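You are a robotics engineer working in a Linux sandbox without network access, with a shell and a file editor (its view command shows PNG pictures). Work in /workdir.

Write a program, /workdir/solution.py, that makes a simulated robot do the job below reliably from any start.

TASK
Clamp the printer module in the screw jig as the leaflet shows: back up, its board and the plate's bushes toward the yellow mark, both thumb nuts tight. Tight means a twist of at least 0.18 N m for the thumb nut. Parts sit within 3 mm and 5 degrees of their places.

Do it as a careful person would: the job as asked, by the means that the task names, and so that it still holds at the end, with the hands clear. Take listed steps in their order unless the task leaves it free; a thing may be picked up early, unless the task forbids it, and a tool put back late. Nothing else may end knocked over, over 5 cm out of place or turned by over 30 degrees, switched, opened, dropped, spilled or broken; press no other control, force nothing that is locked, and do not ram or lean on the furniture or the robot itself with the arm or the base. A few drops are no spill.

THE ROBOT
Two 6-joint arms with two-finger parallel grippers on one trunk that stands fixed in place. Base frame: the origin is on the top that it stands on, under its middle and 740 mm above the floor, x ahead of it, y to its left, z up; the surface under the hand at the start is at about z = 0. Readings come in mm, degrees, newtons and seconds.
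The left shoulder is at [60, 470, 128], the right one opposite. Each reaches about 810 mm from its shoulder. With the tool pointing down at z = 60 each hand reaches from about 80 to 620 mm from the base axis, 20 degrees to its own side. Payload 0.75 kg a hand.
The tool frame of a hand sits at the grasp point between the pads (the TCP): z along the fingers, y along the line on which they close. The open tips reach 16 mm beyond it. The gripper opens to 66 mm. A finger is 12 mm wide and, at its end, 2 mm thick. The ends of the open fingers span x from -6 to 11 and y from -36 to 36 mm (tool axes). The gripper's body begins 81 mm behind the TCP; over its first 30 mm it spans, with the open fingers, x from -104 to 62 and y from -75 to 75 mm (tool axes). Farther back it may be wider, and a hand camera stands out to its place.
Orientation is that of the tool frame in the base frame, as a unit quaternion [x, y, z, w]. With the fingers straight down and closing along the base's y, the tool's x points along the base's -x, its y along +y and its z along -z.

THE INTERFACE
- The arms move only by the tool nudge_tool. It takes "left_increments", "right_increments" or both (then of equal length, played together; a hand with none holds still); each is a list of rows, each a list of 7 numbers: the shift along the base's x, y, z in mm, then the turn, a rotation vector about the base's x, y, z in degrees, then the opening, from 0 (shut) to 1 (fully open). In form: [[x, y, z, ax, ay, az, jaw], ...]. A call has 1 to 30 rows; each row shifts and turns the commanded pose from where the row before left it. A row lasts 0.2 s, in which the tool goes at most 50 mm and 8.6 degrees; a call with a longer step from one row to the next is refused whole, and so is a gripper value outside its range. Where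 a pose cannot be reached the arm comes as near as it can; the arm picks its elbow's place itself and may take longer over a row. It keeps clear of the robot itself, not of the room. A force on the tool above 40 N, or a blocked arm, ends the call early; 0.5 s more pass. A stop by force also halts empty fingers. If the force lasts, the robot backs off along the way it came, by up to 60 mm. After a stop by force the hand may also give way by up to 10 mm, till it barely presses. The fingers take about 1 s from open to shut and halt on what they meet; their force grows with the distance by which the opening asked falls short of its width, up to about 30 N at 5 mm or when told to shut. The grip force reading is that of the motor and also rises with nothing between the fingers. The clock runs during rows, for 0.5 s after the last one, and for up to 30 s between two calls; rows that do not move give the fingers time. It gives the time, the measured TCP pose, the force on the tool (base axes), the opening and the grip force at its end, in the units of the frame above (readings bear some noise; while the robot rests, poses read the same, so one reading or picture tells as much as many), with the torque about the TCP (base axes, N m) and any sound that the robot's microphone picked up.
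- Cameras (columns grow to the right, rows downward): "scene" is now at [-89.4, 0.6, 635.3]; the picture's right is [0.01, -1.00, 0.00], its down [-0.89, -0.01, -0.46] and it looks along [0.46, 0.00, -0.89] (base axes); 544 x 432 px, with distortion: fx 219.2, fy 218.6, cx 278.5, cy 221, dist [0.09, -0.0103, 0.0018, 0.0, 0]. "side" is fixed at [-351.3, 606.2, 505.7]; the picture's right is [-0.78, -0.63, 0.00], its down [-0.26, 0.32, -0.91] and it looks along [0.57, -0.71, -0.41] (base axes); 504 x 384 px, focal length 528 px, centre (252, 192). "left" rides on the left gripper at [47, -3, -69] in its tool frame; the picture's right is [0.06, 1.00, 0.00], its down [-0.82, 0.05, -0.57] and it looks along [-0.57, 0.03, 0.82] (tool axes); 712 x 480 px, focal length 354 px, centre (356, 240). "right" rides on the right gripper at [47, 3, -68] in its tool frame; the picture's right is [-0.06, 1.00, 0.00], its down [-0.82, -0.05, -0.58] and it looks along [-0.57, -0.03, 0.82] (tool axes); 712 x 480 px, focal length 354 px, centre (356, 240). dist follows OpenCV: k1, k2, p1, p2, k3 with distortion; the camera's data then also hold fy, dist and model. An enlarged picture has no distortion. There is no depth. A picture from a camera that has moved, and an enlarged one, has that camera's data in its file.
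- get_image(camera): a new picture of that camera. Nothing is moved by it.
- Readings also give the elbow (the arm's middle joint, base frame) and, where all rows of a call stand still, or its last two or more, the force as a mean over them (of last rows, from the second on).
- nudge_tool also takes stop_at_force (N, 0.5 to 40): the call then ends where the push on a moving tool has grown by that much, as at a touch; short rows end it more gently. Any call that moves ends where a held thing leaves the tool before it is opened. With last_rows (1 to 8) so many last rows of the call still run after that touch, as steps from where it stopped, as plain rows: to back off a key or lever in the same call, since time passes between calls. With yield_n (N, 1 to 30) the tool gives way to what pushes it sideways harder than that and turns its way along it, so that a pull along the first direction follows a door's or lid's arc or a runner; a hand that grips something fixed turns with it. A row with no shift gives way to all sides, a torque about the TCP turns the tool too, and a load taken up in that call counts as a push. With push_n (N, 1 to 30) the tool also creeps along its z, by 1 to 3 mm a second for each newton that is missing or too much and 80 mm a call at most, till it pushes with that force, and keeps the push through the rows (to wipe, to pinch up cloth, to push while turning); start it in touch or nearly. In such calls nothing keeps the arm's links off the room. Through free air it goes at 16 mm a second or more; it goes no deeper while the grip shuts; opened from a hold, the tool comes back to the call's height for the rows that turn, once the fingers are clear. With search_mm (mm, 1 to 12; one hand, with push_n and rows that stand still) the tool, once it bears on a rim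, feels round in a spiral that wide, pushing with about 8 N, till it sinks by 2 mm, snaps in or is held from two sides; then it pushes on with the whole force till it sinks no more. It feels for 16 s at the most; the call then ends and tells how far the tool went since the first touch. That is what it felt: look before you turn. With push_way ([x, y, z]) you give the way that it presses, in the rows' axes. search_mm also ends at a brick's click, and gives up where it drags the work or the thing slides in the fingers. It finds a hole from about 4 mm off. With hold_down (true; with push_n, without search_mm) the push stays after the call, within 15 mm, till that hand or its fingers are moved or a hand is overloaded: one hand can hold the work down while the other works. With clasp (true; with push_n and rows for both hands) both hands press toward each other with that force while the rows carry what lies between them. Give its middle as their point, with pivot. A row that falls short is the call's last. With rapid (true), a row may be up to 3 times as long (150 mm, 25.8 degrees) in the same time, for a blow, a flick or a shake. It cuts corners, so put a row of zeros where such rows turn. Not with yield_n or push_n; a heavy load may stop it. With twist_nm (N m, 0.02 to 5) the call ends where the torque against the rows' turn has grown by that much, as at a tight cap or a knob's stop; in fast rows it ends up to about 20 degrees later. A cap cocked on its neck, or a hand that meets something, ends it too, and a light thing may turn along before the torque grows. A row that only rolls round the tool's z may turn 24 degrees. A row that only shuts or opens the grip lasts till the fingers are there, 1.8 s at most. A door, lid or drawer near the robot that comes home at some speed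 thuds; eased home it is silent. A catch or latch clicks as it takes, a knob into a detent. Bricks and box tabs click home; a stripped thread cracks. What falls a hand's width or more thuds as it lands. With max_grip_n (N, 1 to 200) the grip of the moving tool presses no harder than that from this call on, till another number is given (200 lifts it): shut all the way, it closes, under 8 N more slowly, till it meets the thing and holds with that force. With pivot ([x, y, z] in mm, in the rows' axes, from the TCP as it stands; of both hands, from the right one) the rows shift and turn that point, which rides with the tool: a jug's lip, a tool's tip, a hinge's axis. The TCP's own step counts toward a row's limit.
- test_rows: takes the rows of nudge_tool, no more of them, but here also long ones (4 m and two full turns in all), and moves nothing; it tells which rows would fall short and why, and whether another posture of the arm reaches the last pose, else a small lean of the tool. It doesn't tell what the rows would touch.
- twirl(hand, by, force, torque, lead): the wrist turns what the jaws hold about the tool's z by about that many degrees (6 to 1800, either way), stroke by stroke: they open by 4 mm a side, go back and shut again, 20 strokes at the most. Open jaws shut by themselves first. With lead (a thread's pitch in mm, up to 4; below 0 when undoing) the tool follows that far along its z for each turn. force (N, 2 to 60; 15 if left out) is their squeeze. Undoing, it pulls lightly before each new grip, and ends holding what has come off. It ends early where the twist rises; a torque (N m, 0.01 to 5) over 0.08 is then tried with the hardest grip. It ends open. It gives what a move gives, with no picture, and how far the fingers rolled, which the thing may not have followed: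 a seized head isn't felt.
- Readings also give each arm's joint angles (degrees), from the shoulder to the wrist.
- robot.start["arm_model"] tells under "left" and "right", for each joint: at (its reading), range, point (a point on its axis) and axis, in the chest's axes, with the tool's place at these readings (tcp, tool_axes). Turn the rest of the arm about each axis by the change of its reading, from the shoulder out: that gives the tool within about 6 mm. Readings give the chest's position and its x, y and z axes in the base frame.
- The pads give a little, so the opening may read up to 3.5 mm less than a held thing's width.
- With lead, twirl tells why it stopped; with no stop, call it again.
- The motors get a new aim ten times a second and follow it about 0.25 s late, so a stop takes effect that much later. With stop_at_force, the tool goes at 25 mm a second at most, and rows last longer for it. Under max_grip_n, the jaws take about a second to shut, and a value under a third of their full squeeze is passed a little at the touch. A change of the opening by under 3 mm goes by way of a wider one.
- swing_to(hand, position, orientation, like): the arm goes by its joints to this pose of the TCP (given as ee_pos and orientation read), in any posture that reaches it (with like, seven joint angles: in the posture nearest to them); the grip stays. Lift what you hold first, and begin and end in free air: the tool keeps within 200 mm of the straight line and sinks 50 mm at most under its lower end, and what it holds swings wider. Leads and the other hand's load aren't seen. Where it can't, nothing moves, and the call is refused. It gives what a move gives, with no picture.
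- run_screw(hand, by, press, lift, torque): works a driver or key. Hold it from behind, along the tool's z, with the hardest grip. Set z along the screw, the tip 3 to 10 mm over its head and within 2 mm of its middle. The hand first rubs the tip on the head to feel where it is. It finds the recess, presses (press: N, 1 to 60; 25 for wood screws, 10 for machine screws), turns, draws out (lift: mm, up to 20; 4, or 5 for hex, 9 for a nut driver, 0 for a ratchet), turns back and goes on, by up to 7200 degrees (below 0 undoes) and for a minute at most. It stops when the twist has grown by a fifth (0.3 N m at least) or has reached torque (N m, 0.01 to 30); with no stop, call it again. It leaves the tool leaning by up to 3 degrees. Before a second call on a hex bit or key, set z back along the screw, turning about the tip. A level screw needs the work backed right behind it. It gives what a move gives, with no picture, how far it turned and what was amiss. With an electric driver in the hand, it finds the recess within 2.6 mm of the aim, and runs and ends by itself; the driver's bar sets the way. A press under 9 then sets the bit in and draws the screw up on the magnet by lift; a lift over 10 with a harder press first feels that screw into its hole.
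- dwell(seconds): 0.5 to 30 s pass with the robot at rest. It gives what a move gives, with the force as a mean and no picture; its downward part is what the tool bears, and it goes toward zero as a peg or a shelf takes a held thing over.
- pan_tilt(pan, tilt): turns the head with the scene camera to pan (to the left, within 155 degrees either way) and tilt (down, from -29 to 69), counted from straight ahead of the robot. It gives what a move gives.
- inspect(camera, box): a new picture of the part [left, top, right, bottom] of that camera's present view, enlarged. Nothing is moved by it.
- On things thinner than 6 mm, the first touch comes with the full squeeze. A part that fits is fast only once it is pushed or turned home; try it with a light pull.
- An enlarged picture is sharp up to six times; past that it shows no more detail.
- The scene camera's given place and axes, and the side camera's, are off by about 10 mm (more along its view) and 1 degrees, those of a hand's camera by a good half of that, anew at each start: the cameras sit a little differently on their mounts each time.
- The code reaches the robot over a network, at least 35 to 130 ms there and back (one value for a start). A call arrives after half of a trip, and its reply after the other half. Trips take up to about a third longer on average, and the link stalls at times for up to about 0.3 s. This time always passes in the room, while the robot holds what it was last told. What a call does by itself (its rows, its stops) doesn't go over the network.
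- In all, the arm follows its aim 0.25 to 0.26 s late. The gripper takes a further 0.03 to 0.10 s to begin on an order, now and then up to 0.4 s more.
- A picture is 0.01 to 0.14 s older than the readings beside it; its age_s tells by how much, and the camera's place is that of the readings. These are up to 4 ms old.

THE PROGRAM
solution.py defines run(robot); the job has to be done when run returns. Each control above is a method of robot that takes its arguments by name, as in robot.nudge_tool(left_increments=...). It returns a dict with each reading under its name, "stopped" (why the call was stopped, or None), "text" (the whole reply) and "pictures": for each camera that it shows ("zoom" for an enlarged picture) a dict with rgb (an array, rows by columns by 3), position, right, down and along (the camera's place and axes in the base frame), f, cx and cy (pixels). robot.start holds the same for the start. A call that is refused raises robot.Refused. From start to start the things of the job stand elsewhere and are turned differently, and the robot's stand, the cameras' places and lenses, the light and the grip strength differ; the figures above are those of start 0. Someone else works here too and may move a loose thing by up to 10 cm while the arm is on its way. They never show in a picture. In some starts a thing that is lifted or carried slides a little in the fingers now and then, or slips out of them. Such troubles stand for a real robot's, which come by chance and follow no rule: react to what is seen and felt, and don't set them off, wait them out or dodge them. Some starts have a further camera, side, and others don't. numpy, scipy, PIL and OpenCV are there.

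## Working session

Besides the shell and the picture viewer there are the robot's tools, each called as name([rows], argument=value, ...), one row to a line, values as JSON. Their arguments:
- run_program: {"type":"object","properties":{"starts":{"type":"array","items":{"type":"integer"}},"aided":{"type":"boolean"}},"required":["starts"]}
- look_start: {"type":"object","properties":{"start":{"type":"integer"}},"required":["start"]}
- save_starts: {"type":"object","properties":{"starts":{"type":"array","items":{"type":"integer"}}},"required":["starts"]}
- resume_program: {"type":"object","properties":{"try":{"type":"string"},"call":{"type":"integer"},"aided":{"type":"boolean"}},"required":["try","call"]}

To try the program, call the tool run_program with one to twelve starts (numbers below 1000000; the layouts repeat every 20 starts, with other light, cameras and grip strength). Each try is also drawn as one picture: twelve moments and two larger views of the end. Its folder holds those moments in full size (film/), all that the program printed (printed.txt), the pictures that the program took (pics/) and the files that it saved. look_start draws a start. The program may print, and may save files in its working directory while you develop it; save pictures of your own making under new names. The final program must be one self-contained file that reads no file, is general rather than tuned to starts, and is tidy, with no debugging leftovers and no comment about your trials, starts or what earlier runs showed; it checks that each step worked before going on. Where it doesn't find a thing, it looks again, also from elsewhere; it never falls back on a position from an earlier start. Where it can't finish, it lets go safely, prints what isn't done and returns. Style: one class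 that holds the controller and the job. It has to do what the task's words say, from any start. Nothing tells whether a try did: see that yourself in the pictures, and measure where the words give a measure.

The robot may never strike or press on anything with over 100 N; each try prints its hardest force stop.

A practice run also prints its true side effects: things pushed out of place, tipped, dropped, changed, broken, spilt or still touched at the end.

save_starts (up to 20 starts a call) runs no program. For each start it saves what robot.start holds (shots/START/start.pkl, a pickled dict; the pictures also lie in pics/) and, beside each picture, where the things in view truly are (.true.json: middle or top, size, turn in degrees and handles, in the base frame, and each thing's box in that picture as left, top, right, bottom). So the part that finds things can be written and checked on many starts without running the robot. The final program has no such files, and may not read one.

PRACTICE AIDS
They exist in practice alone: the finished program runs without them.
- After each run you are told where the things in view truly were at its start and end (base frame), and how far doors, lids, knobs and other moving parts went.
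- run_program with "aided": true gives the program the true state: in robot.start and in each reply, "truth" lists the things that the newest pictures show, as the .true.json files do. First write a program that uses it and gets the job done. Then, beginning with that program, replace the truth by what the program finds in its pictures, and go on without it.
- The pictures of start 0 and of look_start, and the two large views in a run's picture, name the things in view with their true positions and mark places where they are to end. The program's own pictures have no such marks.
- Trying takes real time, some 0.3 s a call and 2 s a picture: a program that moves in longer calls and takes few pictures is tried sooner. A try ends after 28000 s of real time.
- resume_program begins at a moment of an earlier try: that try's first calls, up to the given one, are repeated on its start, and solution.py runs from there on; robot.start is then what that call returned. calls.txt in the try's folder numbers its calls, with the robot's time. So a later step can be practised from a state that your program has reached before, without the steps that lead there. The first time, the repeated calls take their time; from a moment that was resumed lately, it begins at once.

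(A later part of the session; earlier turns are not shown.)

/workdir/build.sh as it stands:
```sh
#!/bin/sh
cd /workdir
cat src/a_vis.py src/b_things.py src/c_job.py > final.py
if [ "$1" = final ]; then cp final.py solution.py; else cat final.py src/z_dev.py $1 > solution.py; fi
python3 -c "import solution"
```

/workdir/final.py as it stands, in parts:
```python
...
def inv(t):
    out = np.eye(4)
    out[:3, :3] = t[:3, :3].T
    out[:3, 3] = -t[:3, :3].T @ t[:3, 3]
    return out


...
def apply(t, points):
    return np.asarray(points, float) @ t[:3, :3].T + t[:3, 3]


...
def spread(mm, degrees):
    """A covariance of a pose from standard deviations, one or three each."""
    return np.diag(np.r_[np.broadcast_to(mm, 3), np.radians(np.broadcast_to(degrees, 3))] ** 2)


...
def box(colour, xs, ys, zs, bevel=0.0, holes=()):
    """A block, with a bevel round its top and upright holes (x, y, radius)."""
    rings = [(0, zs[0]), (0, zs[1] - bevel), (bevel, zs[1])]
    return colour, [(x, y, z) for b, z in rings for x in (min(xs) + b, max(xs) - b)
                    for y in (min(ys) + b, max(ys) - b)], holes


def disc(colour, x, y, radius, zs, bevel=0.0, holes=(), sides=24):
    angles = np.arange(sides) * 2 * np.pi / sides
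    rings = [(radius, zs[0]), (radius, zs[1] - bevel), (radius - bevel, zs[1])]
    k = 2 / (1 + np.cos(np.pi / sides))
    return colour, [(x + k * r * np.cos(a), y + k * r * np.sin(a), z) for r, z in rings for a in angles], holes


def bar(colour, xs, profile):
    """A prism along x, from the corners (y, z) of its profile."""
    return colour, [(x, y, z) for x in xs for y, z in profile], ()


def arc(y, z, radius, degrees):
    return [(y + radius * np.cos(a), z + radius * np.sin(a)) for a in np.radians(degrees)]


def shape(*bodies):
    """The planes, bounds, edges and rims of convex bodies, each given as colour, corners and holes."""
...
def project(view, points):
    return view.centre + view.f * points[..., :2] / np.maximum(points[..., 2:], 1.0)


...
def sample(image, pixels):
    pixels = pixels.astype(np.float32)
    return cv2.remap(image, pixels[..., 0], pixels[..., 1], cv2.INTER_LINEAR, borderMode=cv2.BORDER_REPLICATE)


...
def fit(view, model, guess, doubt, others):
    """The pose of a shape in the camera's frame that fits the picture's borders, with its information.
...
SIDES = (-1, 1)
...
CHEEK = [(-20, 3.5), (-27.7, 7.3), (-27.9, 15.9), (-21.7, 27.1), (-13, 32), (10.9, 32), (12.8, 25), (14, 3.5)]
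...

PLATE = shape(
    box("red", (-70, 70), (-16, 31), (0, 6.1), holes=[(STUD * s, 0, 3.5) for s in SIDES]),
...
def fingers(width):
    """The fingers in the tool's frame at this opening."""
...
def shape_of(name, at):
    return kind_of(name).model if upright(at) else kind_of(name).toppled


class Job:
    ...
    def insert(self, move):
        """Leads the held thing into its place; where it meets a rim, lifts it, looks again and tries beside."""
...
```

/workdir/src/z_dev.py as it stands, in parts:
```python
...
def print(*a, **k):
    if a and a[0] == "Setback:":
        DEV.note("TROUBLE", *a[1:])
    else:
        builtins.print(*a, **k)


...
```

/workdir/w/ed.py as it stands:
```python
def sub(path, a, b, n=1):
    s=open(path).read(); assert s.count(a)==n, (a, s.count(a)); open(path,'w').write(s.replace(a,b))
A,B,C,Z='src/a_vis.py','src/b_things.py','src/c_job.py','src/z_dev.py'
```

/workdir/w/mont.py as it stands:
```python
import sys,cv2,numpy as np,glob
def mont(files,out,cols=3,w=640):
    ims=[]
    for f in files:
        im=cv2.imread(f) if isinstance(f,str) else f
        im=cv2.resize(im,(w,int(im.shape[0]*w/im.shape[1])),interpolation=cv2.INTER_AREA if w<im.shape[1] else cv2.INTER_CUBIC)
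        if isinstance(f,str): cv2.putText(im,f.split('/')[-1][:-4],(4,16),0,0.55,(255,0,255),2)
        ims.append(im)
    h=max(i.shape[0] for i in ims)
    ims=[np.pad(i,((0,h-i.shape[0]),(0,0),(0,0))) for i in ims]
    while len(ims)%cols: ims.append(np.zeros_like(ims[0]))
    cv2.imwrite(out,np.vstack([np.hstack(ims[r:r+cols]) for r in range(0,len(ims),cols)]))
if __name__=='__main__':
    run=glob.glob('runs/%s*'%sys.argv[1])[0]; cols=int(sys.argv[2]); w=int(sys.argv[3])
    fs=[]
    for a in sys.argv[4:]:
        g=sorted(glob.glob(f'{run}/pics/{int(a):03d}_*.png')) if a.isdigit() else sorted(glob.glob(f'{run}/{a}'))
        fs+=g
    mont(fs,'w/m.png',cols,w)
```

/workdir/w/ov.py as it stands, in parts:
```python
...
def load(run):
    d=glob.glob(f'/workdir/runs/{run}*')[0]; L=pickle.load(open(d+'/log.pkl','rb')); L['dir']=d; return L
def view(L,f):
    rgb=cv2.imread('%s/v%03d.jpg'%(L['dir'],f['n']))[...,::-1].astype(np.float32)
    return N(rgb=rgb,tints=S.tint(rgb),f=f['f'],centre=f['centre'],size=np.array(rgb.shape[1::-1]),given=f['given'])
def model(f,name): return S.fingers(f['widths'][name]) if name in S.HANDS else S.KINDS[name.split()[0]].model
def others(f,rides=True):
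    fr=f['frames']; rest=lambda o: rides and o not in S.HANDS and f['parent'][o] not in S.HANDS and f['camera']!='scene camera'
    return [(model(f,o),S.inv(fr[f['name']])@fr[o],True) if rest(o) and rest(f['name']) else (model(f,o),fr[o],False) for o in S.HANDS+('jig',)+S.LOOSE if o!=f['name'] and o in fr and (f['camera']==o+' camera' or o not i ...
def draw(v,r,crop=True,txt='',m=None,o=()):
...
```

```bash
cd /workdir; for r in 0 5 13 7 9; do echo == $r; grep -E "see.* module|TROUBLE|TOPPLE|RIGHT" runs/043_start$r/notes.txt | cut -c1-110 | awk '/BAD/||/TROUBLE/||/TOPPLE/||/RIGHT/' | head -24; done
```

```text
== 0
[21|22] TOPPLE module 0.01 0.06 left
[57|83] TOPPLE module 90.0 0.17 right
[60|98]   see module r sup 0.43 n 60 sur 1.23 [14.25 -5.27 -9.78  0.04  2.34 -0.1 ] BAD
[60|98]   see+ module r sup 0.17 n 26 sur 0.9 [  8.04  -4.06 -14.67  -0.05  -0.7    0.78] BAD
[60|98] TROUBLE toppling the module is not where it was
[68|106] TOPPLE module 90.0 0.17 right
[71|121]   see module r sup 0.5 n 65 sur 1.35 [ 14.67  -6.01 -10.45  -0.26   2.76  -0.31] BAD
[71|121]   see+ module r sup 0.5 n 63 sur 1.32 [16.91 -6.45 -9.93 -1.13  4.28 -0.48] BAD
[71|121] TROUBLE toppling the module is not where it was
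[79|128] TOPPLE module 90.0 0.17 right
[82|142]   see module r sup 0.43 n 58 sur 1.27 [ 14.23  -6.18 -10.61  -0.17   2.58  -0.18] BAD
[84|145]   see module r sup 0.35 n 91 sur 1.52 [-2.13 -2.09  3.28 -1.29  0.4  -0.13] BAD
[84|145]   see+ module r sup 0.34 n 88 sur 0.91 [-2.06 -2.23  3.22 -1.83  1.05  0.12] BAD
[84|145] TROUBLE toppling the module is not where it was
[93|154] TOPPLE module 90.0 0.18 right
[98|173]   see module r sup 0.32 n 82 sur 1.53 [-0.06 -2.77  1.97 -1.27  0.32  0.28] BAD
[98|173]   see+ module r sup 0.34 n 90 sur 0.91 [ 0.51 -3.09  1.83 -2.4   1.89  0.42] BAD
[98|173] TROUBLE toppling the module is not where it was
[107|182] TOPPLED
[107|182] RIGHT module 0.15 right [ 30.   156.     4.58] 0.99 30s
[110|206]   see module r sup 0.48 n 88 sur 3.94 [ -9.45 -14.68 -13.53   0.96   1.82  -1.41] BAD
[121|219]   see module r sup 0.47 n 132 sur 1.15 [-0.1  -0.11  1.1   1.49 -0.28 -0.31] BAD
[121|219]   see+ module r sup 0.54 n 143 sur 0.92 [-0.18  0.07  0.92  2.02  0.03 -0.07] BAD
[121|219]   see module r sup 0.47 n 132 sur 1.15 [-0.1  -0.11  1.1   1.49 -0.28 -0.31] BAD
== 5
[21|24] TOPPLE module 0.0 0.13 left
[26|39]   see module l sup 0.0 n 0 sur 0.0 [ 0.  0.  0. -0. -0.  0.] BAD
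[26|39]   see+ module l sup 0.01 n 7 sur 0.52 [-1.48  0.19 -0.25  0.3  -1.95 -1.37] BAD
[26|39] TROUBLE toppling the module is not where it was
[36|52] TOPPLE module 0.0 0.11 left
[83|124] TOPPLE module 90.0 0.08 right
[89|183]   see module r sup 0.45 n 136 sur 1.05 [ 0.4   2.55 -0.29  0.01  0.14  0.15] BAD
[89|183]   see+ module r sup 0.48 n 144 sur 0.56 [ 0.44  2.59 -0.27  0.15  0.32  0.15] BAD
[89|183] TROUBLE toppling the module is not where it was
[104|198] TOPPLE module 90.0 0.08 right
[110|250]   see module r sup 0.5 n 138 sur 1.63 [ 0.06  2.65  0.41  0.18 -0.34 -0.9 ] BAD
[110|250]   see+ module r sup 0.53 n 134 sur 0.64 [ 0.44  2.47  0.66 -0.13  0.04 -1.57] BAD
[110|250] TROUBLE toppling the module is not where it was
[125|266] TOPPLE module 90.0 0.08 right
[131|317]   see module r sup 0.48 n 138 sur 1.53 [-0.38  2.42  0.68  0.4  -0.09 -0.5 ] BAD
[131|317]   see+ module r sup 0.44 n 136 sur 0.6 [-0.28  2.37  0.79  0.63 -0.08 -0.94] BAD
[131|317] TROUBLE toppling the module is not where it was
[146|333] TOPPLED
[146|333] RIGHT module 0.06 right [ 12.   165.     4.58] 0.99 29s
[164|398] TROUBLE the right hand does not get where it has to go
== 13
[21|22] TOPPLE module 0.0 3.28 left
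[64|84] TOPPLE module 90.0 0.18 left
[103|187] TOPPLED
[103|187] RIGHT module 0.34 right [ 21.  171.   38.8] -0.14 13s
[108|210]   see module r sup 0.52 n 135 sur 0.89 [ 1.43  0.16  0.86  0.34 -0.58  0.31] BAD
[111|213]   see module r sup 0.48 n 167 sur 1.08 [ 1.44  0.31  0.66 -0.99 -0.04  0.19] BAD
[111|213]   see+ module r sup 0.5 n 172 sur 0.41 [ 1.41  0.27  0.66 -1.17  0.12  0.19] BAD
[111|213] TROUBLE the module is not where it was
[121|225] RIGHT module 0.35 right [ 21.  171.   38.8] -0.14 30s
[128|253]   see module r sup 0.47 n 133 sur 0.88 [ 0.86  0.59  0.77 -0.12 -0.35  0.03] BAD
[165|299] RIGHT module 0.08 left [  21.   -171.      4.57] 0.99 14s
[183|368] TROUBLE the left arm was stopped
[199|381] RIGHT module 0.11 left [  24.   -168.     38.31] -0.14 14s
[204|428]   see module l sup 0.52 n 135 sur 0.67 [-0.33 -0.63  0.51 -0.09  0.3  -0.04] BAD
[204|428]   see+ module l sup 0.51 n 148 sur 0.46 [-0.74  0.15 -0.38  1.91 -0.41 -1.58] BAD
[204|428] TROUBLE the module is not where it was
[219|438] RIGHT module 0.11 left [  24.   -168.     38.31] -0.14 13s
[224|485]   see module l sup 0.49 n 132 sur 0.39 [-0.37  0.4   0.06  0.01  0.15 -0.08] BAD
[224|485]   see+ module l sup 0.47 n 143 sur 0.42 [-0.75 -0.02 -0.19  1.77 -0.12 -1.5 ] BAD
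[224|485] TROUBLE the module is not where it was
[239|495] RIGHT module 0.11 left [  24.   -168.     38.31] -0.14 12s
[244|542]   see module l sup 0.55 n 148 sur 0.66 [-0.1  -0.74  0.42  0.6  -0.19 -0.22] BAD
[244|542]   see+ module l sup 0.53 n 144 sur 0.54 [ 0.2  -1.5   1.3  -1.08  0.86  1.17] BAD
[244|542] TROUBLE the module is not where it was
== 7
[21|24] TOPPLE module 0.0 0.19 left
[26|38]   see module l sup 0.03 n 5 sur 0.22 [-0.01 -0.44 -0.07  0.02  0.04 -0.01] BAD
[26|38]   see+ module l sup 0.13 n 27 sur 1.61 [-1.23  5.18  0.04 -4.02 -1.35  5.02] BAD
[26|38] TROUBLE toppling the module is not where it was
[36|51] TOPPLE module 0.0 0.19 left
[49|77]   see module l sup 0.44 n 300 sur 2.95 [-0.32  0.9   2.62  4.35 -0.56  0.27] BAD
[82|122] TOPPLE module 90.01 0.14 right
[95|179]   see module r sup 0.49 n 161 sur 2.11 [ 0.57  1.4   1.7   2.61  0.49 -0.5 ] BAD
[95|179]   see+ module r sup 0.52 n 167 sur 1.51 [ 0.38  1.68  1.66  3.07  0.49 -0.56] BAD
[95|179]   see module r sup 0.49 n 161 sur 2.11 [ 0.57  1.4   1.7   2.61  0.49 -0.5 ] BAD
[95|179]   see+ module r sup 0.55 n 200 sur 0.84 [0.47 1.92 1.62 3.72 0.56 0.01] BAD
[95|179] TROUBLE toppling the module is not in the hand as it should be
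[116|208] TOPPLE module 90.01 0.15 right
[119|224]   see module r sup 0.52 n 87 sur 0.57 [-1.42 -1.38 -0.36  0.16  0.27 -0.15] BAD
[129|235]   see module r sup 0.5 n 166 sur 2.51 [ 0.15  1.41  2.73  2.78  0.22 -0.48] BAD
[129|235]   see+ module r sup 0.49 n 167 sur 1.77 [-0.02  1.72  2.69  3.33  0.23 -0.47] BAD
[129|235]   see module r sup 0.5 n 166 sur 2.51 [ 0.15  1.41  2.73  2.78  0.22 -0.48] BAD
[129|235]   see+ module r sup 0.5 n 200 sur 1.02 [-0.12  2.09  2.46  4.36 -0.32  0.39] BAD
[129|235] TROUBLE toppling the module is not in the hand as it should be
[155|262] TOPPLE module 90.0 0.15 right
[158|311]   see module r sup 0.55 n 91 sur 0.44 [-1.4  -1.08 -0.21  0.16  0.18 -0.13] BAD
[162|314]   see+ module r sup 0.53 n 171 sur 0.28 [ 1.11  0.18  0.23 -0.23  0.27  0.02] BAD
[169|325]   see module r sup 0.08 n 35 sur 0.66 [ 0.08  0.82 -0.6   0.16 -0.29 -0.1 ] BAD
[169|325]   see+ module r sup 0.54 n 186 sur 4.93 [ 4.45  0.93  4.45  2.5  18.88 -1.66] BAD
== 9
[21|23] TOPPLE module 0.0 0.21 left
[67|96] TOPPLE module 90.0 1.06 right
[71|152]   see module r sup 0.47 n 59 sur 1.28 [ 20.73  -6.36 -22.77  -0.69   2.85  -2.35] BAD
[73|154]   see module r sup 0.41 n 107 sur 1.83 [-2.59 -4.51  3.52  1.06 -0.21  0.28] BAD
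[73|154]   see+ module r sup 0.32 n 93 sur 1.19 [-1.27 -4.32  4.05  2.67  0.12  1.19] BAD
[73|154] TROUBLE toppling the module is not where it was
[88|168] TOPPLE module 90.0 0.59 right
[92|222]   see module r sup 0.51 n 92 sur 1.65 [ 2.56 -3.77 -2.95  3.69  1.67  3.29] BAD
[96|226]   see module r sup 0.35 n 139 sur 1.07 [ 0.78 -1.47 -0.14 -0.01  0.04  0.16] BAD
[96|226]   see+ module r sup 0.36 n 137 sur 0.4 [ 0.71 -1.53 -0.2  -0.25 -0.08  0.33] BAD
[96|226] TROUBLE toppling the module is not where it was
[113|242] TOPPLE module 90.0 0.63 right
[117|294]   see module r sup 0.54 n 105 sur 1.05 [-1.02 -0.14 -1.23  1.62  0.37  1.46] BAD
[119|296]   see module r sup 0.46 n 124 sur 0.89 [ 0.63 -1.41  0.11 -0.2   0.18  0.24] BAD
[119|296]   see+ module r sup 0.48 n 129 sur 0.36 [ 0.55 -1.46  0.03 -0.5   0.22  0.37] BAD
[119|296] TROUBLE toppling the module is not where it was
[135|311] TOPPLE module 90.0 0.53 right
[139|363]   see module r sup 0.54 n 104 sur 0.8 [-0.36 -0.2  -0.38  0.74  0.4   1.2 ] BAD
[141|364]   see module r sup 0.43 n 121 sur 1.01 [ 1.06 -1.85 -0.28  0.06  0.18  0.13] BAD
[141|364]   see+ module r sup 0.43 n 120 sur 0.46 [ 1.06 -1.79 -0.29  0.12  0.2   0.34] BAD
[141|364] TROUBLE toppling the module is not where it was
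[157|379] TOPPLED
[157|379] RIGHT module 0.12 right [ 63.   108.     4.58] 0.99 30s
[171|440]   see module r sup 0.53 n 230 sur 1.73 [ 0.13 -1.   -0.45  2.61 -0.33  0.56] BAD
```

```bash
cd /workdir; cat > w/t9.py <<'E'
"""offline refit of logged module views with the present model. t9.py cols RUN:n ..."""
import sys; sys.path.insert(0,'w'); sys.path.insert(0,'.')
from ov import *
import ov
def mod(f,name): return S.fingers(f['widths'][name]) if name in S.HANDS else S.shape_of(name,S.inv(f['frames'][None])@f['frames'][name])
ov.model=mod
ims=[];sups=[]
for a in sys.argv[2:]:
    run,n=a.split(':'); L=load(run); f=max([f for f in L['fits'] if f['n']==int(n) and f['name']=='module'],key=lambda f:f['seen'].support); v=view(L,f)
    m=mod(f,'module'); o=others(f); r=S.fit(v,m,f['guess'],f['doubt']+S.spread(1.5,1.5),o); sups.append(round(float(r.support),2))
    ims.append(draw(v,r,txt='%s %.2f'%(a[9:],r.support),m=m,o=o))
print(sups); c=int(sys.argv[1]); mont(ims,'w/m.png',c,1500//c)
E
python3 w/t9.py 3 043_start0:60 043_start0:84 043_start0:121 043_start5:89 043_start13:111 043_start13:204 043_start7:95 043_start9:96 043_start9:171
```

```text
[0.29, 0.29, 0.55, 0.46, 0.48, 0.55, 0.51, 0.35, 0.49]
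```

View /workdir/w/m.png

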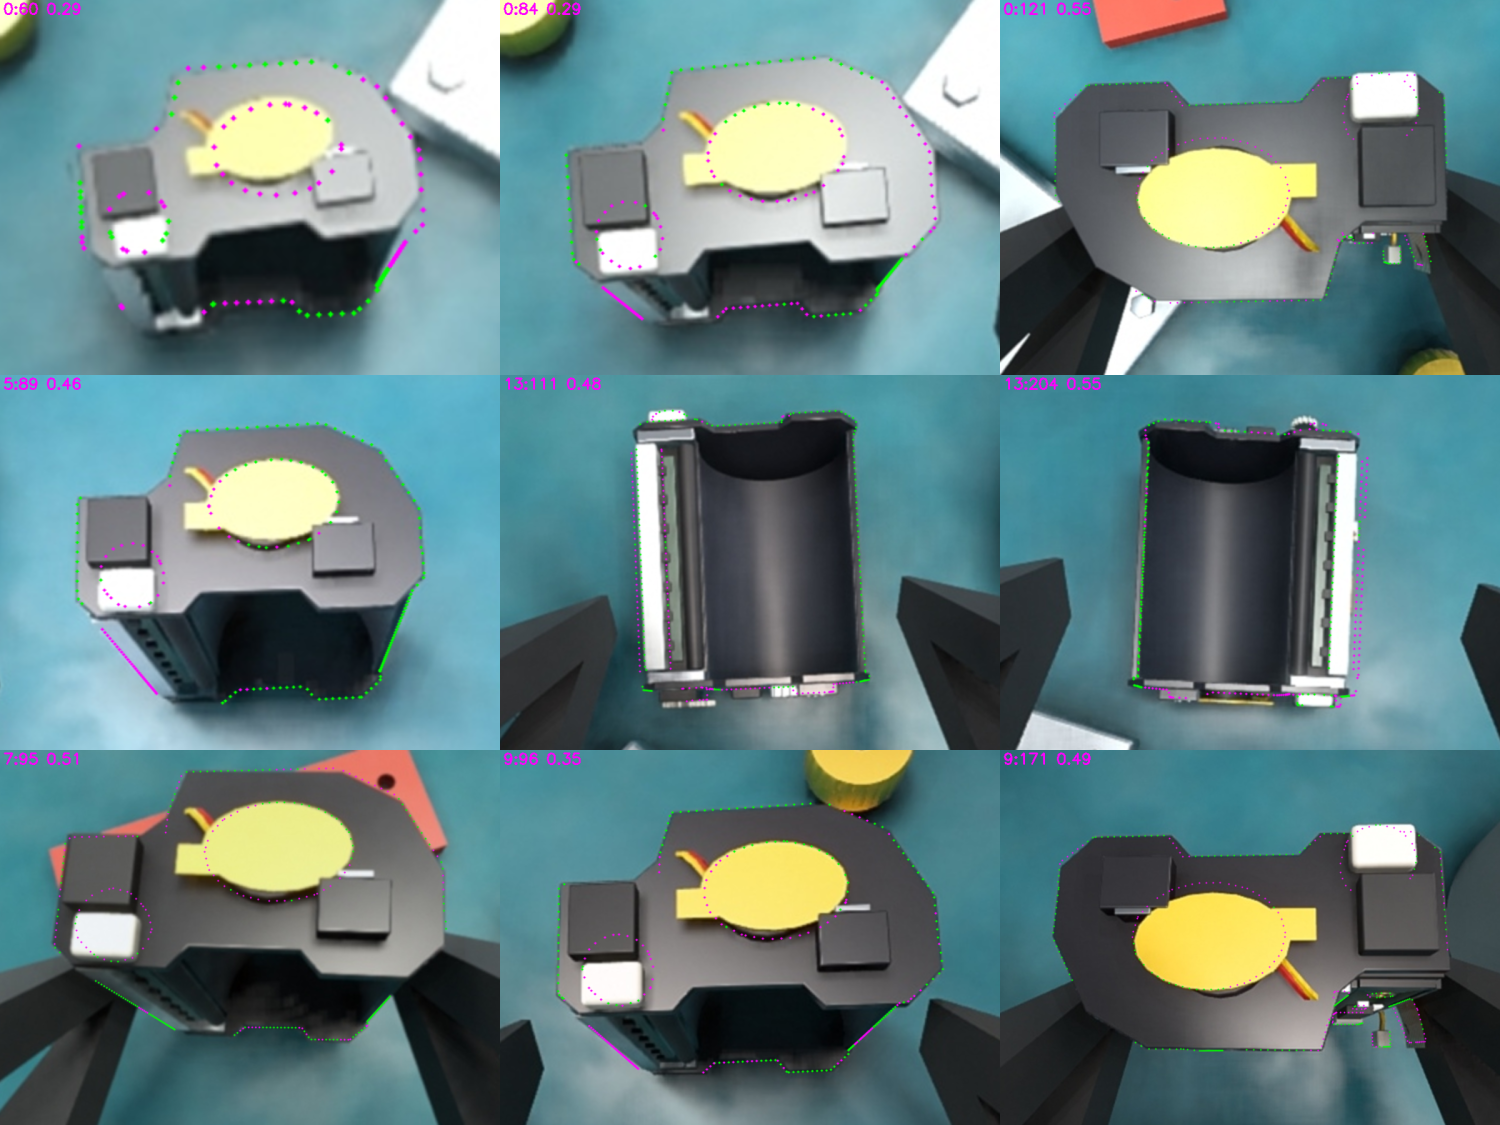

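```bash
cd /workdir; for r in 2 13 7; do echo == $r; grep -E "see module [lr]|TOPPLE|RIGHT" runs/043_start$r/notes.txt | cut -c1-60 | tr '\n' ';' | sed 's/  see module//g' | cut -c1-1500; echo; done
cat > w/t10.py <<'E'
"""rectify logged module views on a model plane. t10.py cols RUN:n:axis=value ..."""
import sys; sys.path.insert(0,'w'); sys.path.insert(0,'.')
from ov import *
import ov
def mod(f,name): return S.fingers(f['widths'][name]) if name in S.HANDS else S.shape_of(name,S.inv(f['frames'][None])@f['frames'][name])
ov.model=mod
ims=[]
for a in sys.argv[2:]:
    run,n,pl=a.split(':'); ax,val=pl.split('='); val=float(val)
    L=load(run); f=max([f for f in L['fits'] if f['n']==int(n) and f['name']=='module'],key=lambda f:f['seen'].support); v=view(L,f)
    m=mod(f,'module'); o=others(f); r=S.fit(v,m,f['seen'].at,S.spread(1.0,1.0),o)
    k=10
    if ax=='x': us,vs=np.arange(-32,38,1/k),np.arange(38,-8,-1/k); U,V=np.meshgrid(us,vs); P=np.dstack([U*0+val,U,V])
    else: us,vs=np.arange(-32,38,1/k),np.arange(40,-40,-1/k); U,V=np.meshgrid(us,vs); P=np.dstack([V,U,U*0+val])
    im=S.sample(v.rgb,S.project(v,S.apply(r.at,P)))[...,::-1]; im=np.ascontiguousarray(255*(im/255)**0.7).astype(np.uint8)
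    for u in range(-30,40,5):
        x=int((u-us[0])*k); im[:,x]=im[:,x]*0.6+np.array([255,0,255])*0.4; cv2.putText(im,str(u),(x+2,12),0,0.45,(255,0,255),1)
    for w in range(-40,40,5):
        y=int((vs[0]-w)*k)
        if 0<=y<len(im): im[y]=im[y]*0.6+np.array([255,0,255])*0.4; cv2.putText(im,str(w),(2,y-2),0,0.45,(255,0,255),1)
    cv2.putText(im,a[9:]+' %.2f'%r.support,(300,30),0,0.6,(0,0,255),2)
    ims.append(im)
c=int(sys.argv[1]); mont(ims,'w/m.png',c,700)
E
python3 w/t10.py 2 043_start0:121:x=-32.9 043_start0:121:x=-35.8 043_start7:95:x=-32.9 043_start7:95:x=-35.8 043_start9:171:x=-32.9 043_start9:171:x=-35.8
```

```text
== 2
[21|23] TOPPLE module 0.0 0.3 left;[24|34]  l sup 0.92 n 147 sur 0.84 [-0.48 -3.47 ;[26|36]  l sup 0.93 n 225 sur 1.55 [-1.66  0.08 ;[28|38]  l sup 0.94 n 308 sur 0.71 [ 0.05  0.27 ;[34|46]  l sup 0.49 n 222 sur 1.75 [ 0.2   0.43 ;[57|82] TOPPLE module 90.01 0.23 right;[61|105]  r sup 0.7 n 97 sur 0.93 [ 3.7  11.62 1;[63|107]  r sup 0.59 n 129 sur 1.06 [-0.38 -0.87;[65|108]  r sup 0.59 n 151 sur 0.71 [ 0.35  0.03;[73|119]  r sup 0.4 n 108 sur 2.69 [ 0.6   0.12 ;[73|119]  r sup 0.4 n 108 sur 2.69 [ 0.6   0.12 ;[100|162] TOPPLED;[100|162] RIGHT module 0.32 left [ 84.   -93.    38.31] -0.1;[103|188]  l sup 0.75 n 170 sur 0.83 [ 0.77 -2.9;[105|190]  l sup 0.65 n 161 sur 0.82 [-0.36 -0.4;[107|192]  l sup 0.63 n 196 sur 0.52 [-0.44 -0.3;[113|200]  l sup 0.72 n 186 sur 0.92 [-0.33  0.3;[144|244] RIGHT module 0.07 right [177.   153.     4.58] 0.9;[148|294]  r sup 0.7 n 152 sur 0.8 [ 0.64  1.17 ;[150|296]  r sup 0.67 n 200 sur 1.22 [-0.61 -0.6;[152|297]  r sup 0.68 n 266 sur 1.32 [-0.44 -0.4;[159|307]  r sup 0.62 n 252 sur 3.41 [-0.47  0.9;

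== 13
[21|22] TOPPLE module 0.0 3.28 left;[25|37]  l sup 0.94 n 140 sur 0.86 [-8.61  7.45 ;[27|39]  l sup 0.89 n 198 sur 1.18 [-0.25  1.23 ;[29|41]  l sup 0.89 n 286 sur 1.14 [ 1.12  0.3  ;[35|49]  l sup 0.79 n 295 sur 1.1 [ 0.    0.16  ;[64|84] TOPPLE module 90.0 0.18 left;[68|139]  l sup 0.62 n 97 sur 1.57 [-0.82 -6.4  ;[70|140]  l sup 0.79 n 154 sur 0.62 [ 0.79  0.46;[72|142]  l sup 0.64 n 147 sur 1.05 [ 0.61  0.77;[78|149]  l sup 0.66 n 181 sur 2.39 [-0.09  1.11;[103|187] TOPPLED;[103|187] RIGHT module 0.34 right [ 21.  171.   38.8] -0.14 ;[106|208]  r sup 0.72 n 134 sur 1.27 [  0.51   8;[108|210]  r sup 0.52 n 135 sur 0.89 [ 1.43  0.1;[111|213]  r sup 0.48 n 167 sur 1.08 [ 1.44  0.3;[121|225] RIGHT module 0.35 right [ 21.  171.   38.8] -0.14 ;[124|249]  r sup 0.72 n 143 sur 0.97 [-1.51  0.3;[126|251]  r sup 0.6 n 140 sur 1.05 [ 1.81 -0.05;[128|253]  r sup 0.47 n 133 sur 0.88 [ 0.86  0.5;[134|261]  r sup 0.67 n 168 sur 1.7 [ 1.03  0.74;[165|299] RIGHT module 0.08 left [  21.   -171.      4.57] 0;[169|348]  l sup 0.81 n 155 sur 1.12 [ 0.88  0.5;[171|350]  l sup 0.81 n 218 sur 1.31 [-0.01 -0.7;[173|352]  l sup 0.79 n 298 sur 1.17 [-0.59 -0.2;[179|360]  l sup 0.69 n 319 sur 1.15 [-0.77 -1.1;[199|381] RIGHT module 0.11 left [  24.   -168.     38.31] -;[202|427]  l sup 0.61 n 136 sur 0.54 [-1.04  1.8;[204|428]  l sup 0.52 n 135 sur 0.67 [-0.33 -0.6;[219|438] RIGHT module 0.11 left [  24.   -168.     38.31] -;[222|483]  l sup 0.65 n 145 sur 0.24 [ 0.1  -0.0;[224|485]  l sup 0.49 n 13

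== 7
[21|24] TOPPLE module 0.0 0.19 left;[24|36]  l sup 0.96 n 171 sur 1.56 [22.48  6.24 ;[26|38]  l sup 0.03 n 5 sur 0.22 [-0.01 -0.44 -0;[36|51] TOPPLE module 0.0 0.19 left;[39|65]  l sup 0.95 n 166 sur 0.49 [-0.92  0.82 ;[41|67]  l sup 0.96 n 238 sur 1.04 [-1.5   1.02 ;[43|69]  l sup 0.96 n 289 sur 0.46 [-0.03  0.35 ;[49|77]  l sup 0.44 n 300 sur 2.95 [-0.32  0.9  ;[82|122] TOPPLE module 90.01 0.14 right;[85|168]  r sup 0.68 n 111 sur 1.05 [ 1.6  12.29;[87|170]  r sup 0.64 n 117 sur 1.96 [ 4.26  2.66;[89|171]  r sup 0.61 n 164 sur 1.26 [ 1.35  0.68;[95|179]  r sup 0.49 n 161 sur 2.11 [ 0.57  1.4 ;[95|179]  r sup 0.49 n 161 sur 2.11 [ 0.57  1.4 ;[116|208] TOPPLE module 90.01 0.15 right;[119|224]  r sup 0.52 n 87 sur 0.57 [-1.42 -1.38;[121|226]  r sup 0.59 n 122 sur 0.75 [ 1.14  0.7;[123|227]  r sup 0.59 n 179 sur 0.72 [ 0.7   0.5;[129|235]  r sup 0.5 n 166 sur 2.51 [ 0.15  1.41;[129|235]  r sup 0.5 n 166 sur 2.51 [ 0.15  1.41;[155|262] TOPPLE module 90.0 0.15 right;[158|311]  r sup 0.55 n 91 sur 0.44 [-1.4  -1.08;[160|313]  r sup 0.63 n 121 sur 0.94 [1.13 1.28 ;[162|314]  r sup 0.57 n 178 sur 0.71 [ 0.9   0.2;[169|325]  r sup 0.08 n 35 sur 0.66 [ 0.08  0.82;[169|325]  r sup 0.08 n 35 sur 0.66 [ 0.08  0.82;[196|365] TOPPLED;[196|365] RIGHT module 0.02 left [ 243.   -129.     38.31] -;[199|408]  l sup 0.66 n 143 sur 1.24 [-4.3   6.3;[201|410]  l sup 0.66 n 170 sur 1.14 [-0.91 -0.6;[203|412]  l sup 0.66 n 147 sur 0.75 [-0.72  0.3;[209|420]  l sup 0.69 n 182 sur 1.45 [-0.57  1.4;[24
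```

View /workdir/w/m.png

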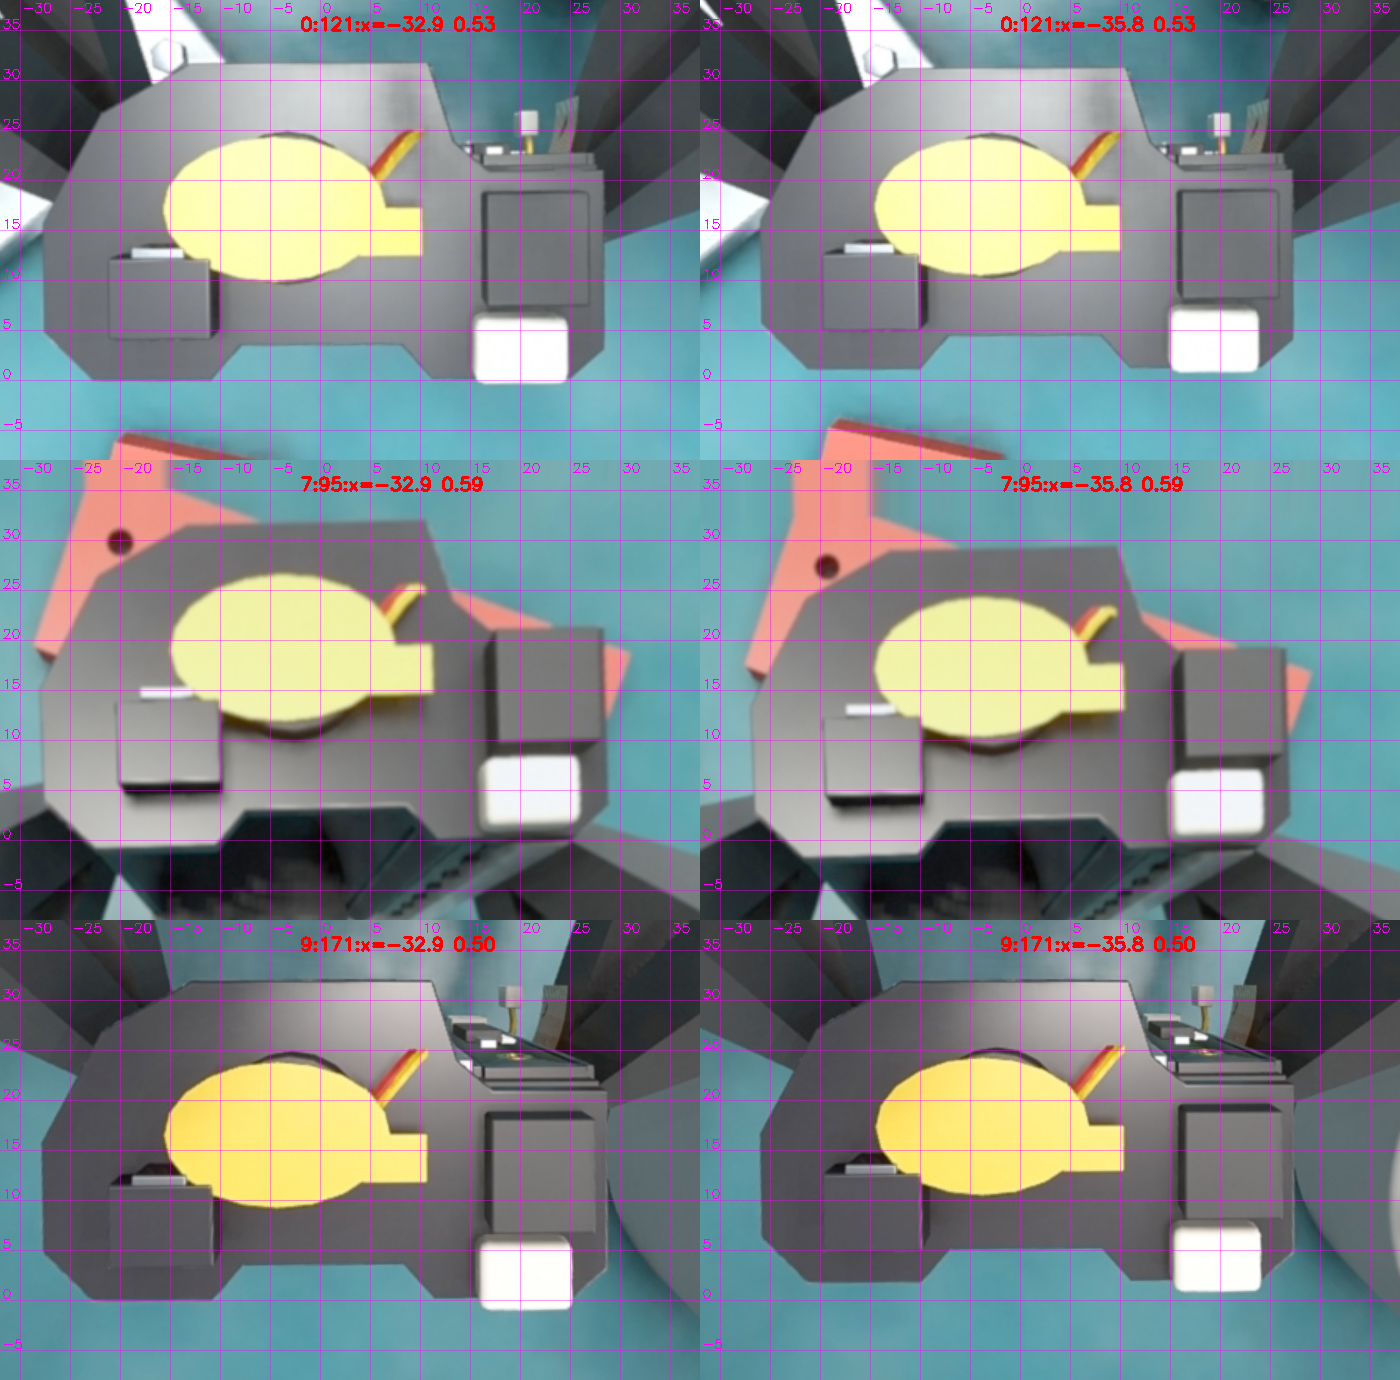

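```bash
cd /workdir; python3 w/t10.py 2 043_start2:65:x=32.9 043_start2:65:x=35.8 043_start13:173:x=32.9 043_start13:173:x=35.8 043_start13:179:x=32.9 043_start13:179:x=35.8; cp w/m.png w/m1.png;  python3 w/t10.py 2 043_start13:111:z=1.5 043_start13:204:z=1.5 043_start2:107:z=1.5 043_start7:209:z=1.5; python3 -c "
import cv2; im=cv2.imread('w/m.png'); cv2.imwrite('w/m.png',cv2.resize(im,None,fx=0.9,fy=0.9,interpolation=cv2.INTER_AREA))"
```

```text
(no output)
```

View /workdir/w/m1.png

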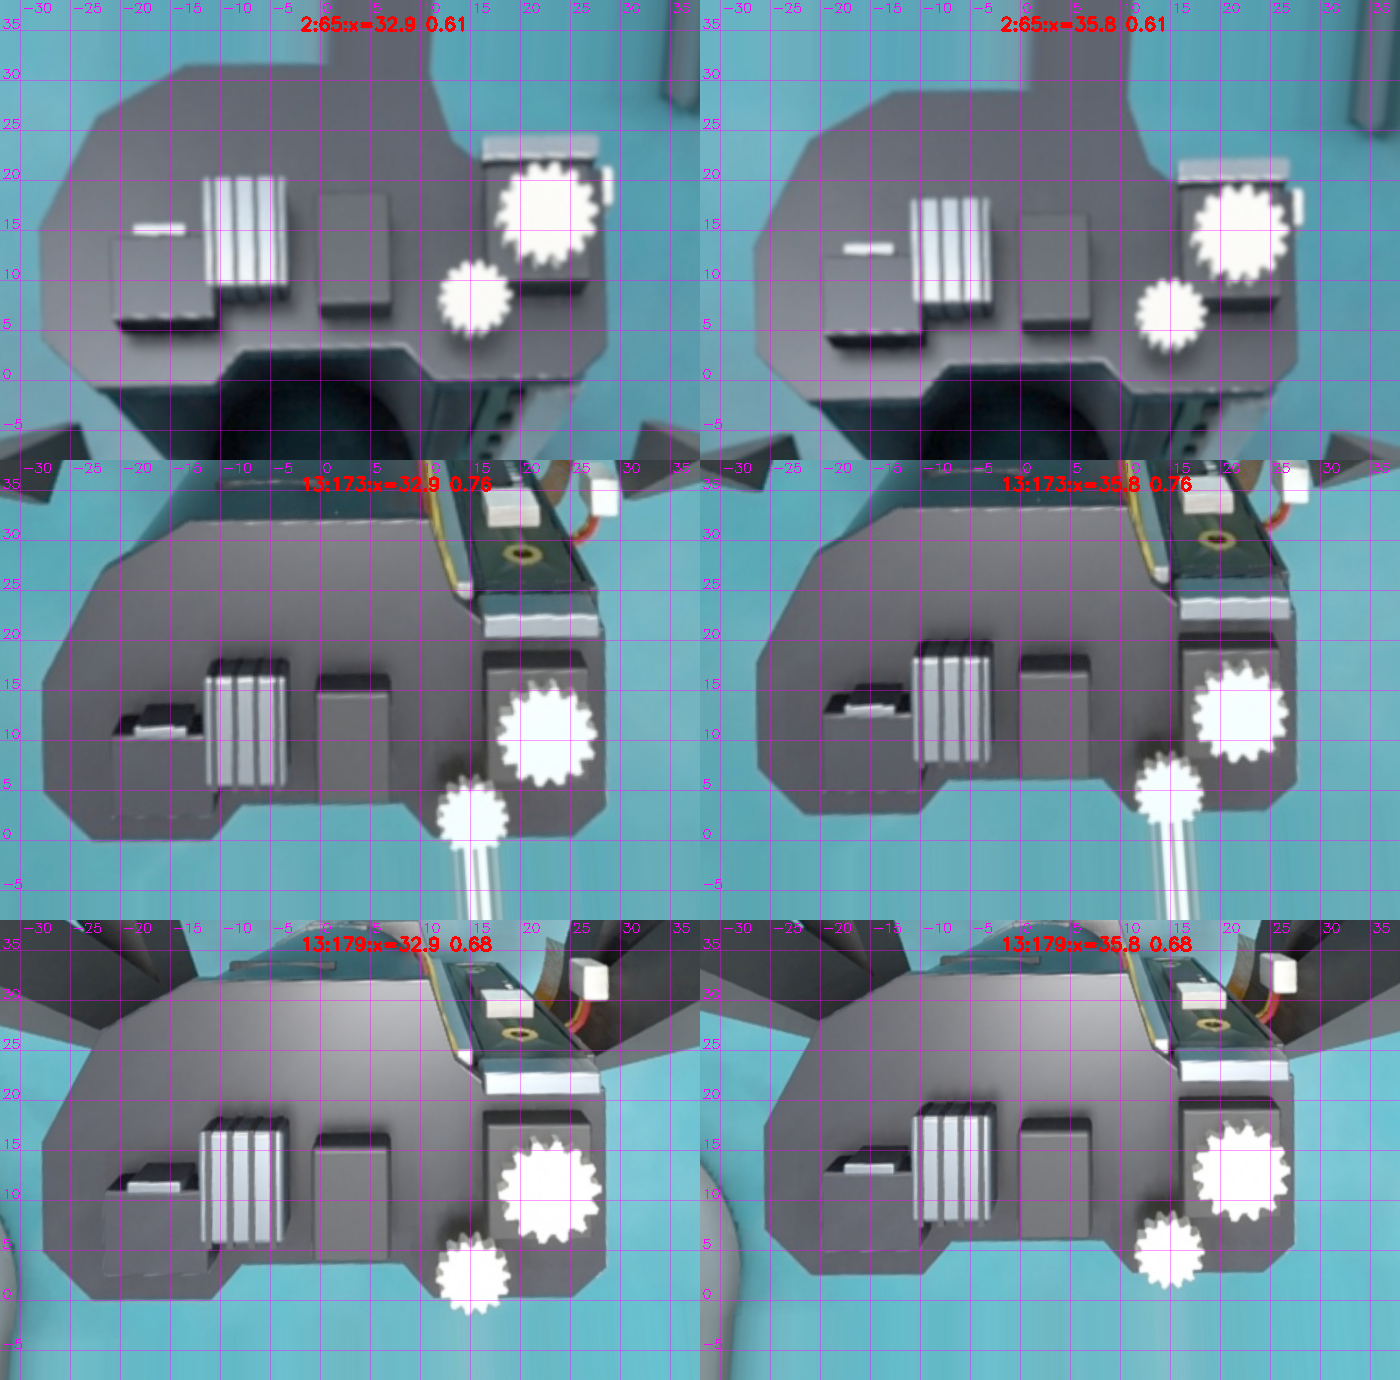

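View /workdir/w/m.png

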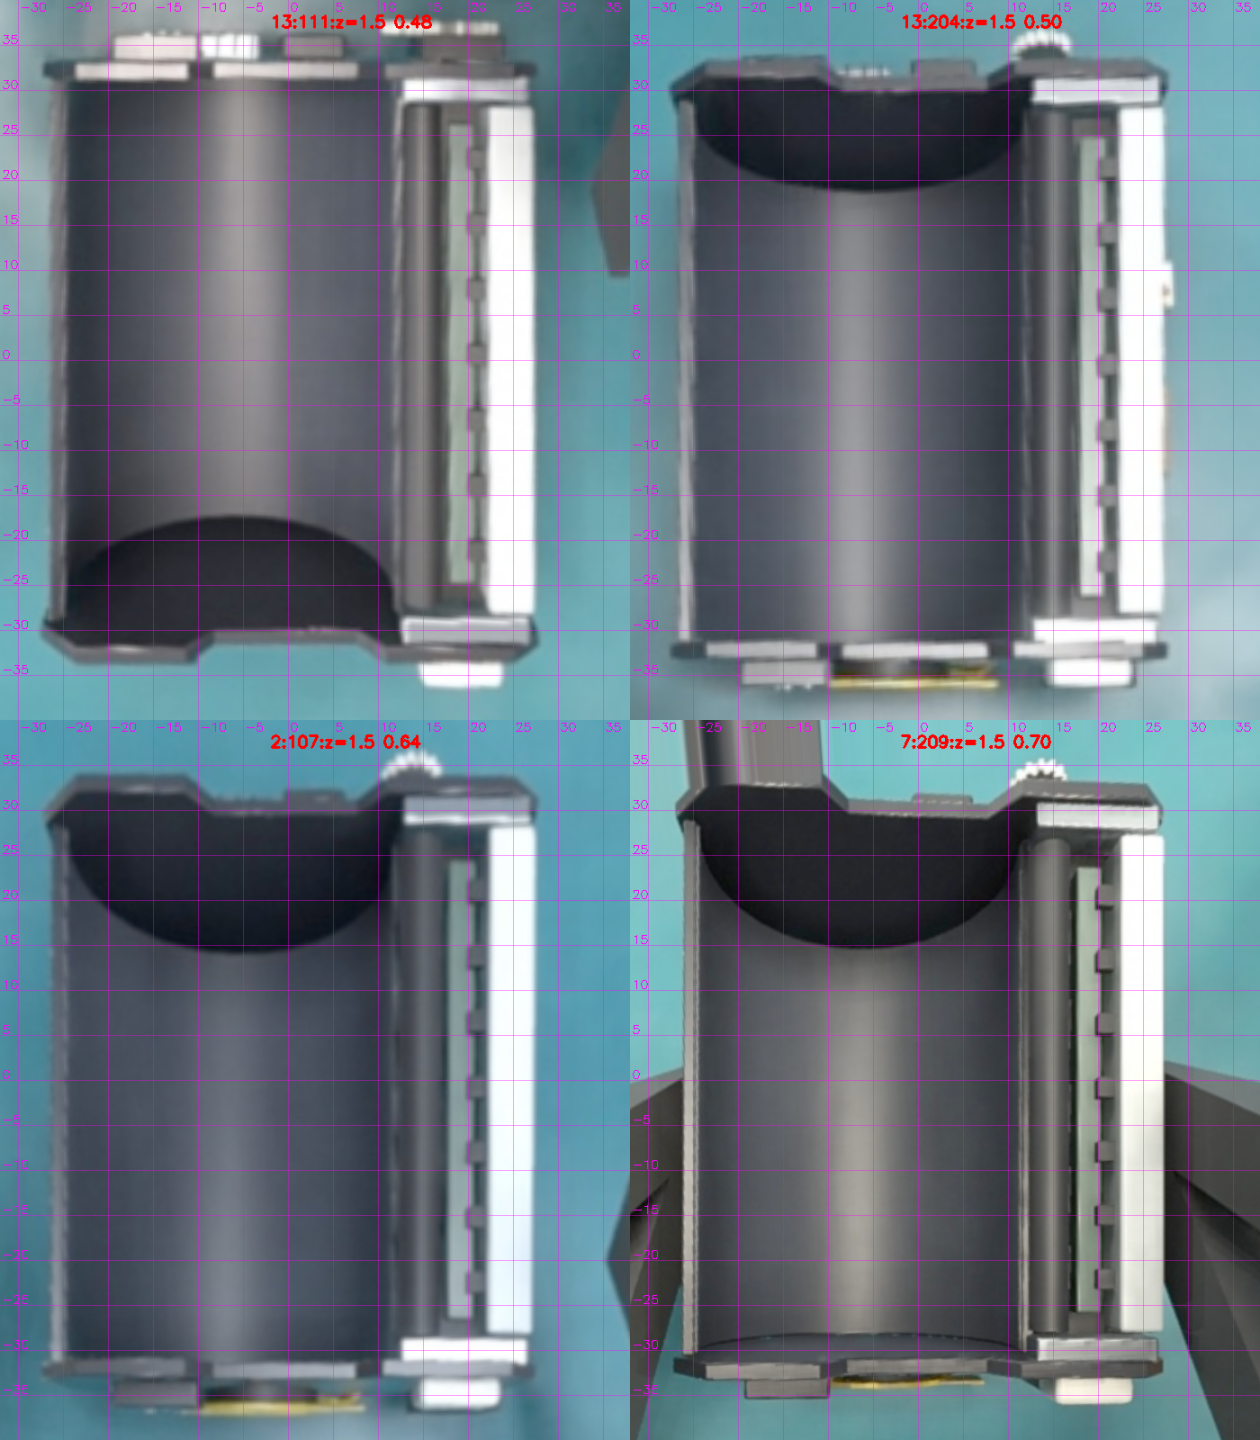

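```bash
cd /workdir; cp final.py w/final_before.py; python3 - <<'E'
import sys; sys.path.insert(0,'w')
from ed import *
s=open(B).read()
old=s[s.index("CHEEK = "):s.index("PLATE = shape(")]
new='''CHEEK = [(-20, 3.6), (-27.7, 7.3), (-27.9, 15.9), (-21.7, 27.1), (-13, 32), (10.9, 32), (13, 24.5), (14, 3.6)]
CHASSIS = (
    bar("black", (-31, 31), arc(-5.9, 10.5, 21.7, range(40, 191, 10))),
    *[bar("black", (31 * s, 32.9 * s), CHEEK) for s in SIDES],
    box("black", (-28.4, 31.1), (12, 29.1), (20.5, 22.6)),
    box("black", (-35.9, -31.2), (16.1, 25.9), (8.4, 19.1)),
    box("steel", (-28.8, 28.8), (13.7, 15.7), (23.3, 23.8)),
    box("steel", (30.6, 34.3), (16.5, 27.3), (20.7, 23.4)),
    *[disc("yellow", 21 * s, 22.5, 2.2, (22.7, 22.8), sides=16) for s in SIDES],
    bar("yellow", (-35.8, -35.5), np.multiply(arc(0, 0, 1, range(0, 360, 20)), (10.6, 7)) + (-4, 17.4)),
    box("white", (8, 13.9), (19.6, 26), (22.8, 25.3)),
    box("white", (-13.4, -10), (20, 22.2), (23.6, 23.9)),
    box("white", (14.1, 19.9), (31, 34), (26.5, 30.9)),
    bar("brown", (-8.2, 2.1), [(28.5, 14), (33.1, 23.8), (34.4, 30.1)]),
    *[box("mixed", *sizes) for sizes in (
        ((-30.5, 30.5), (9.5, 13), (22, 26)), ((-31.2, -28.4), (12, 28.2), (4, 22.3)),
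        ((11, 17), (28.5, 33), (19, 27)))])
MODULE = shape(                                                      # its front is in the shade
    *CHASSIS, box("black", (-28.4, 31.1), (12, 29.1), (4, 20.5)),
    *[box("mixed", *sizes) for sizes in (
        ((-35.4, 35.5), (-20, 29), (0, 8.5)), ((-33, 33), (-27.5, -18), (0, 6)), ((-35, 35.5), (-20, 11), (8, 19)),
        ((31.1, 36), (16, 27), (8, 18)))])
TOPPLED_MODULE = shape(
    *CHASSIS,
    *[bar("black", (31 * s, 32.9 * s), lobe) for s in SIDES for lobe in (
        [(-27.8, 8), (-27.8, 4.7), (-22.7, 0), (-10.8, 0), (-7.8, 3.6), (-7.8, 8)],
        [(8.4, 3.6), (11.3, 0.1), (25.2, 0.1), (28.5, 3.3), (28.5, 21), (12, 21)])],
    *[box("black", *sizes) for sizes in (
        ((-31, 31), (-27.2, -24), (4.2, 8)), ((-31, 31), (12, 27.3), (4.5, 21)), ((-35.8, 35.8), (-19.5, -10), (5, 12.6)),
        ((33, 35.8), (0, 7), (6, 16.6)), ((33, 35.8), (16, 26), (8.4, 19)))],
    box("steel", (-28.2, 28.2), (22.5, 27.5), (2.3, 4.5)),
    box("yellow", (-35.8, -35.5), (5, 10.3), (13, 17.6)),
    box("white", (-36, -33.3), (15.3, 24), (0.9, 7.3)),
    *[bar("white", (36, 37.2), arc(*gear, range(0, 360, 30))) for gear in ((14.6, 5.7, 3.2), (21.6, 13.7, 4.3))],
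    *[box("mixed", *sizes) for sizes in (
        ((33, 35.8), (-11, -3.3), (7.8, 18.3)), ((-27, 27), (17, 22.4), (3.5, 4.5)),
        *[((28.3 * s, 31 * s), (12.5, 26.5), (0.6, 4.5)) for s in SIDES])])

'''
sub(B,old,new)
E
./build.sh; python3 w/t9.py 4 043_start0:60 043_start0:84 043_start0:121 043_start5:89 043_start13:111 043_start13:204 043_start7:95 043_start9:96 043_start9:171 043_start2:65 043_start2:73 043_start13:179 043_start2:107 043_start7:169 043_start7:49 043_start2:34
```

```text
[0.52, 0.52, 0.76, 0.57, 0.89, 0.8, 0.69, 0.47, 0.64, 0.64, 0.41, 0.68, 0.84, 0.15, 0.87, 0.36]
```

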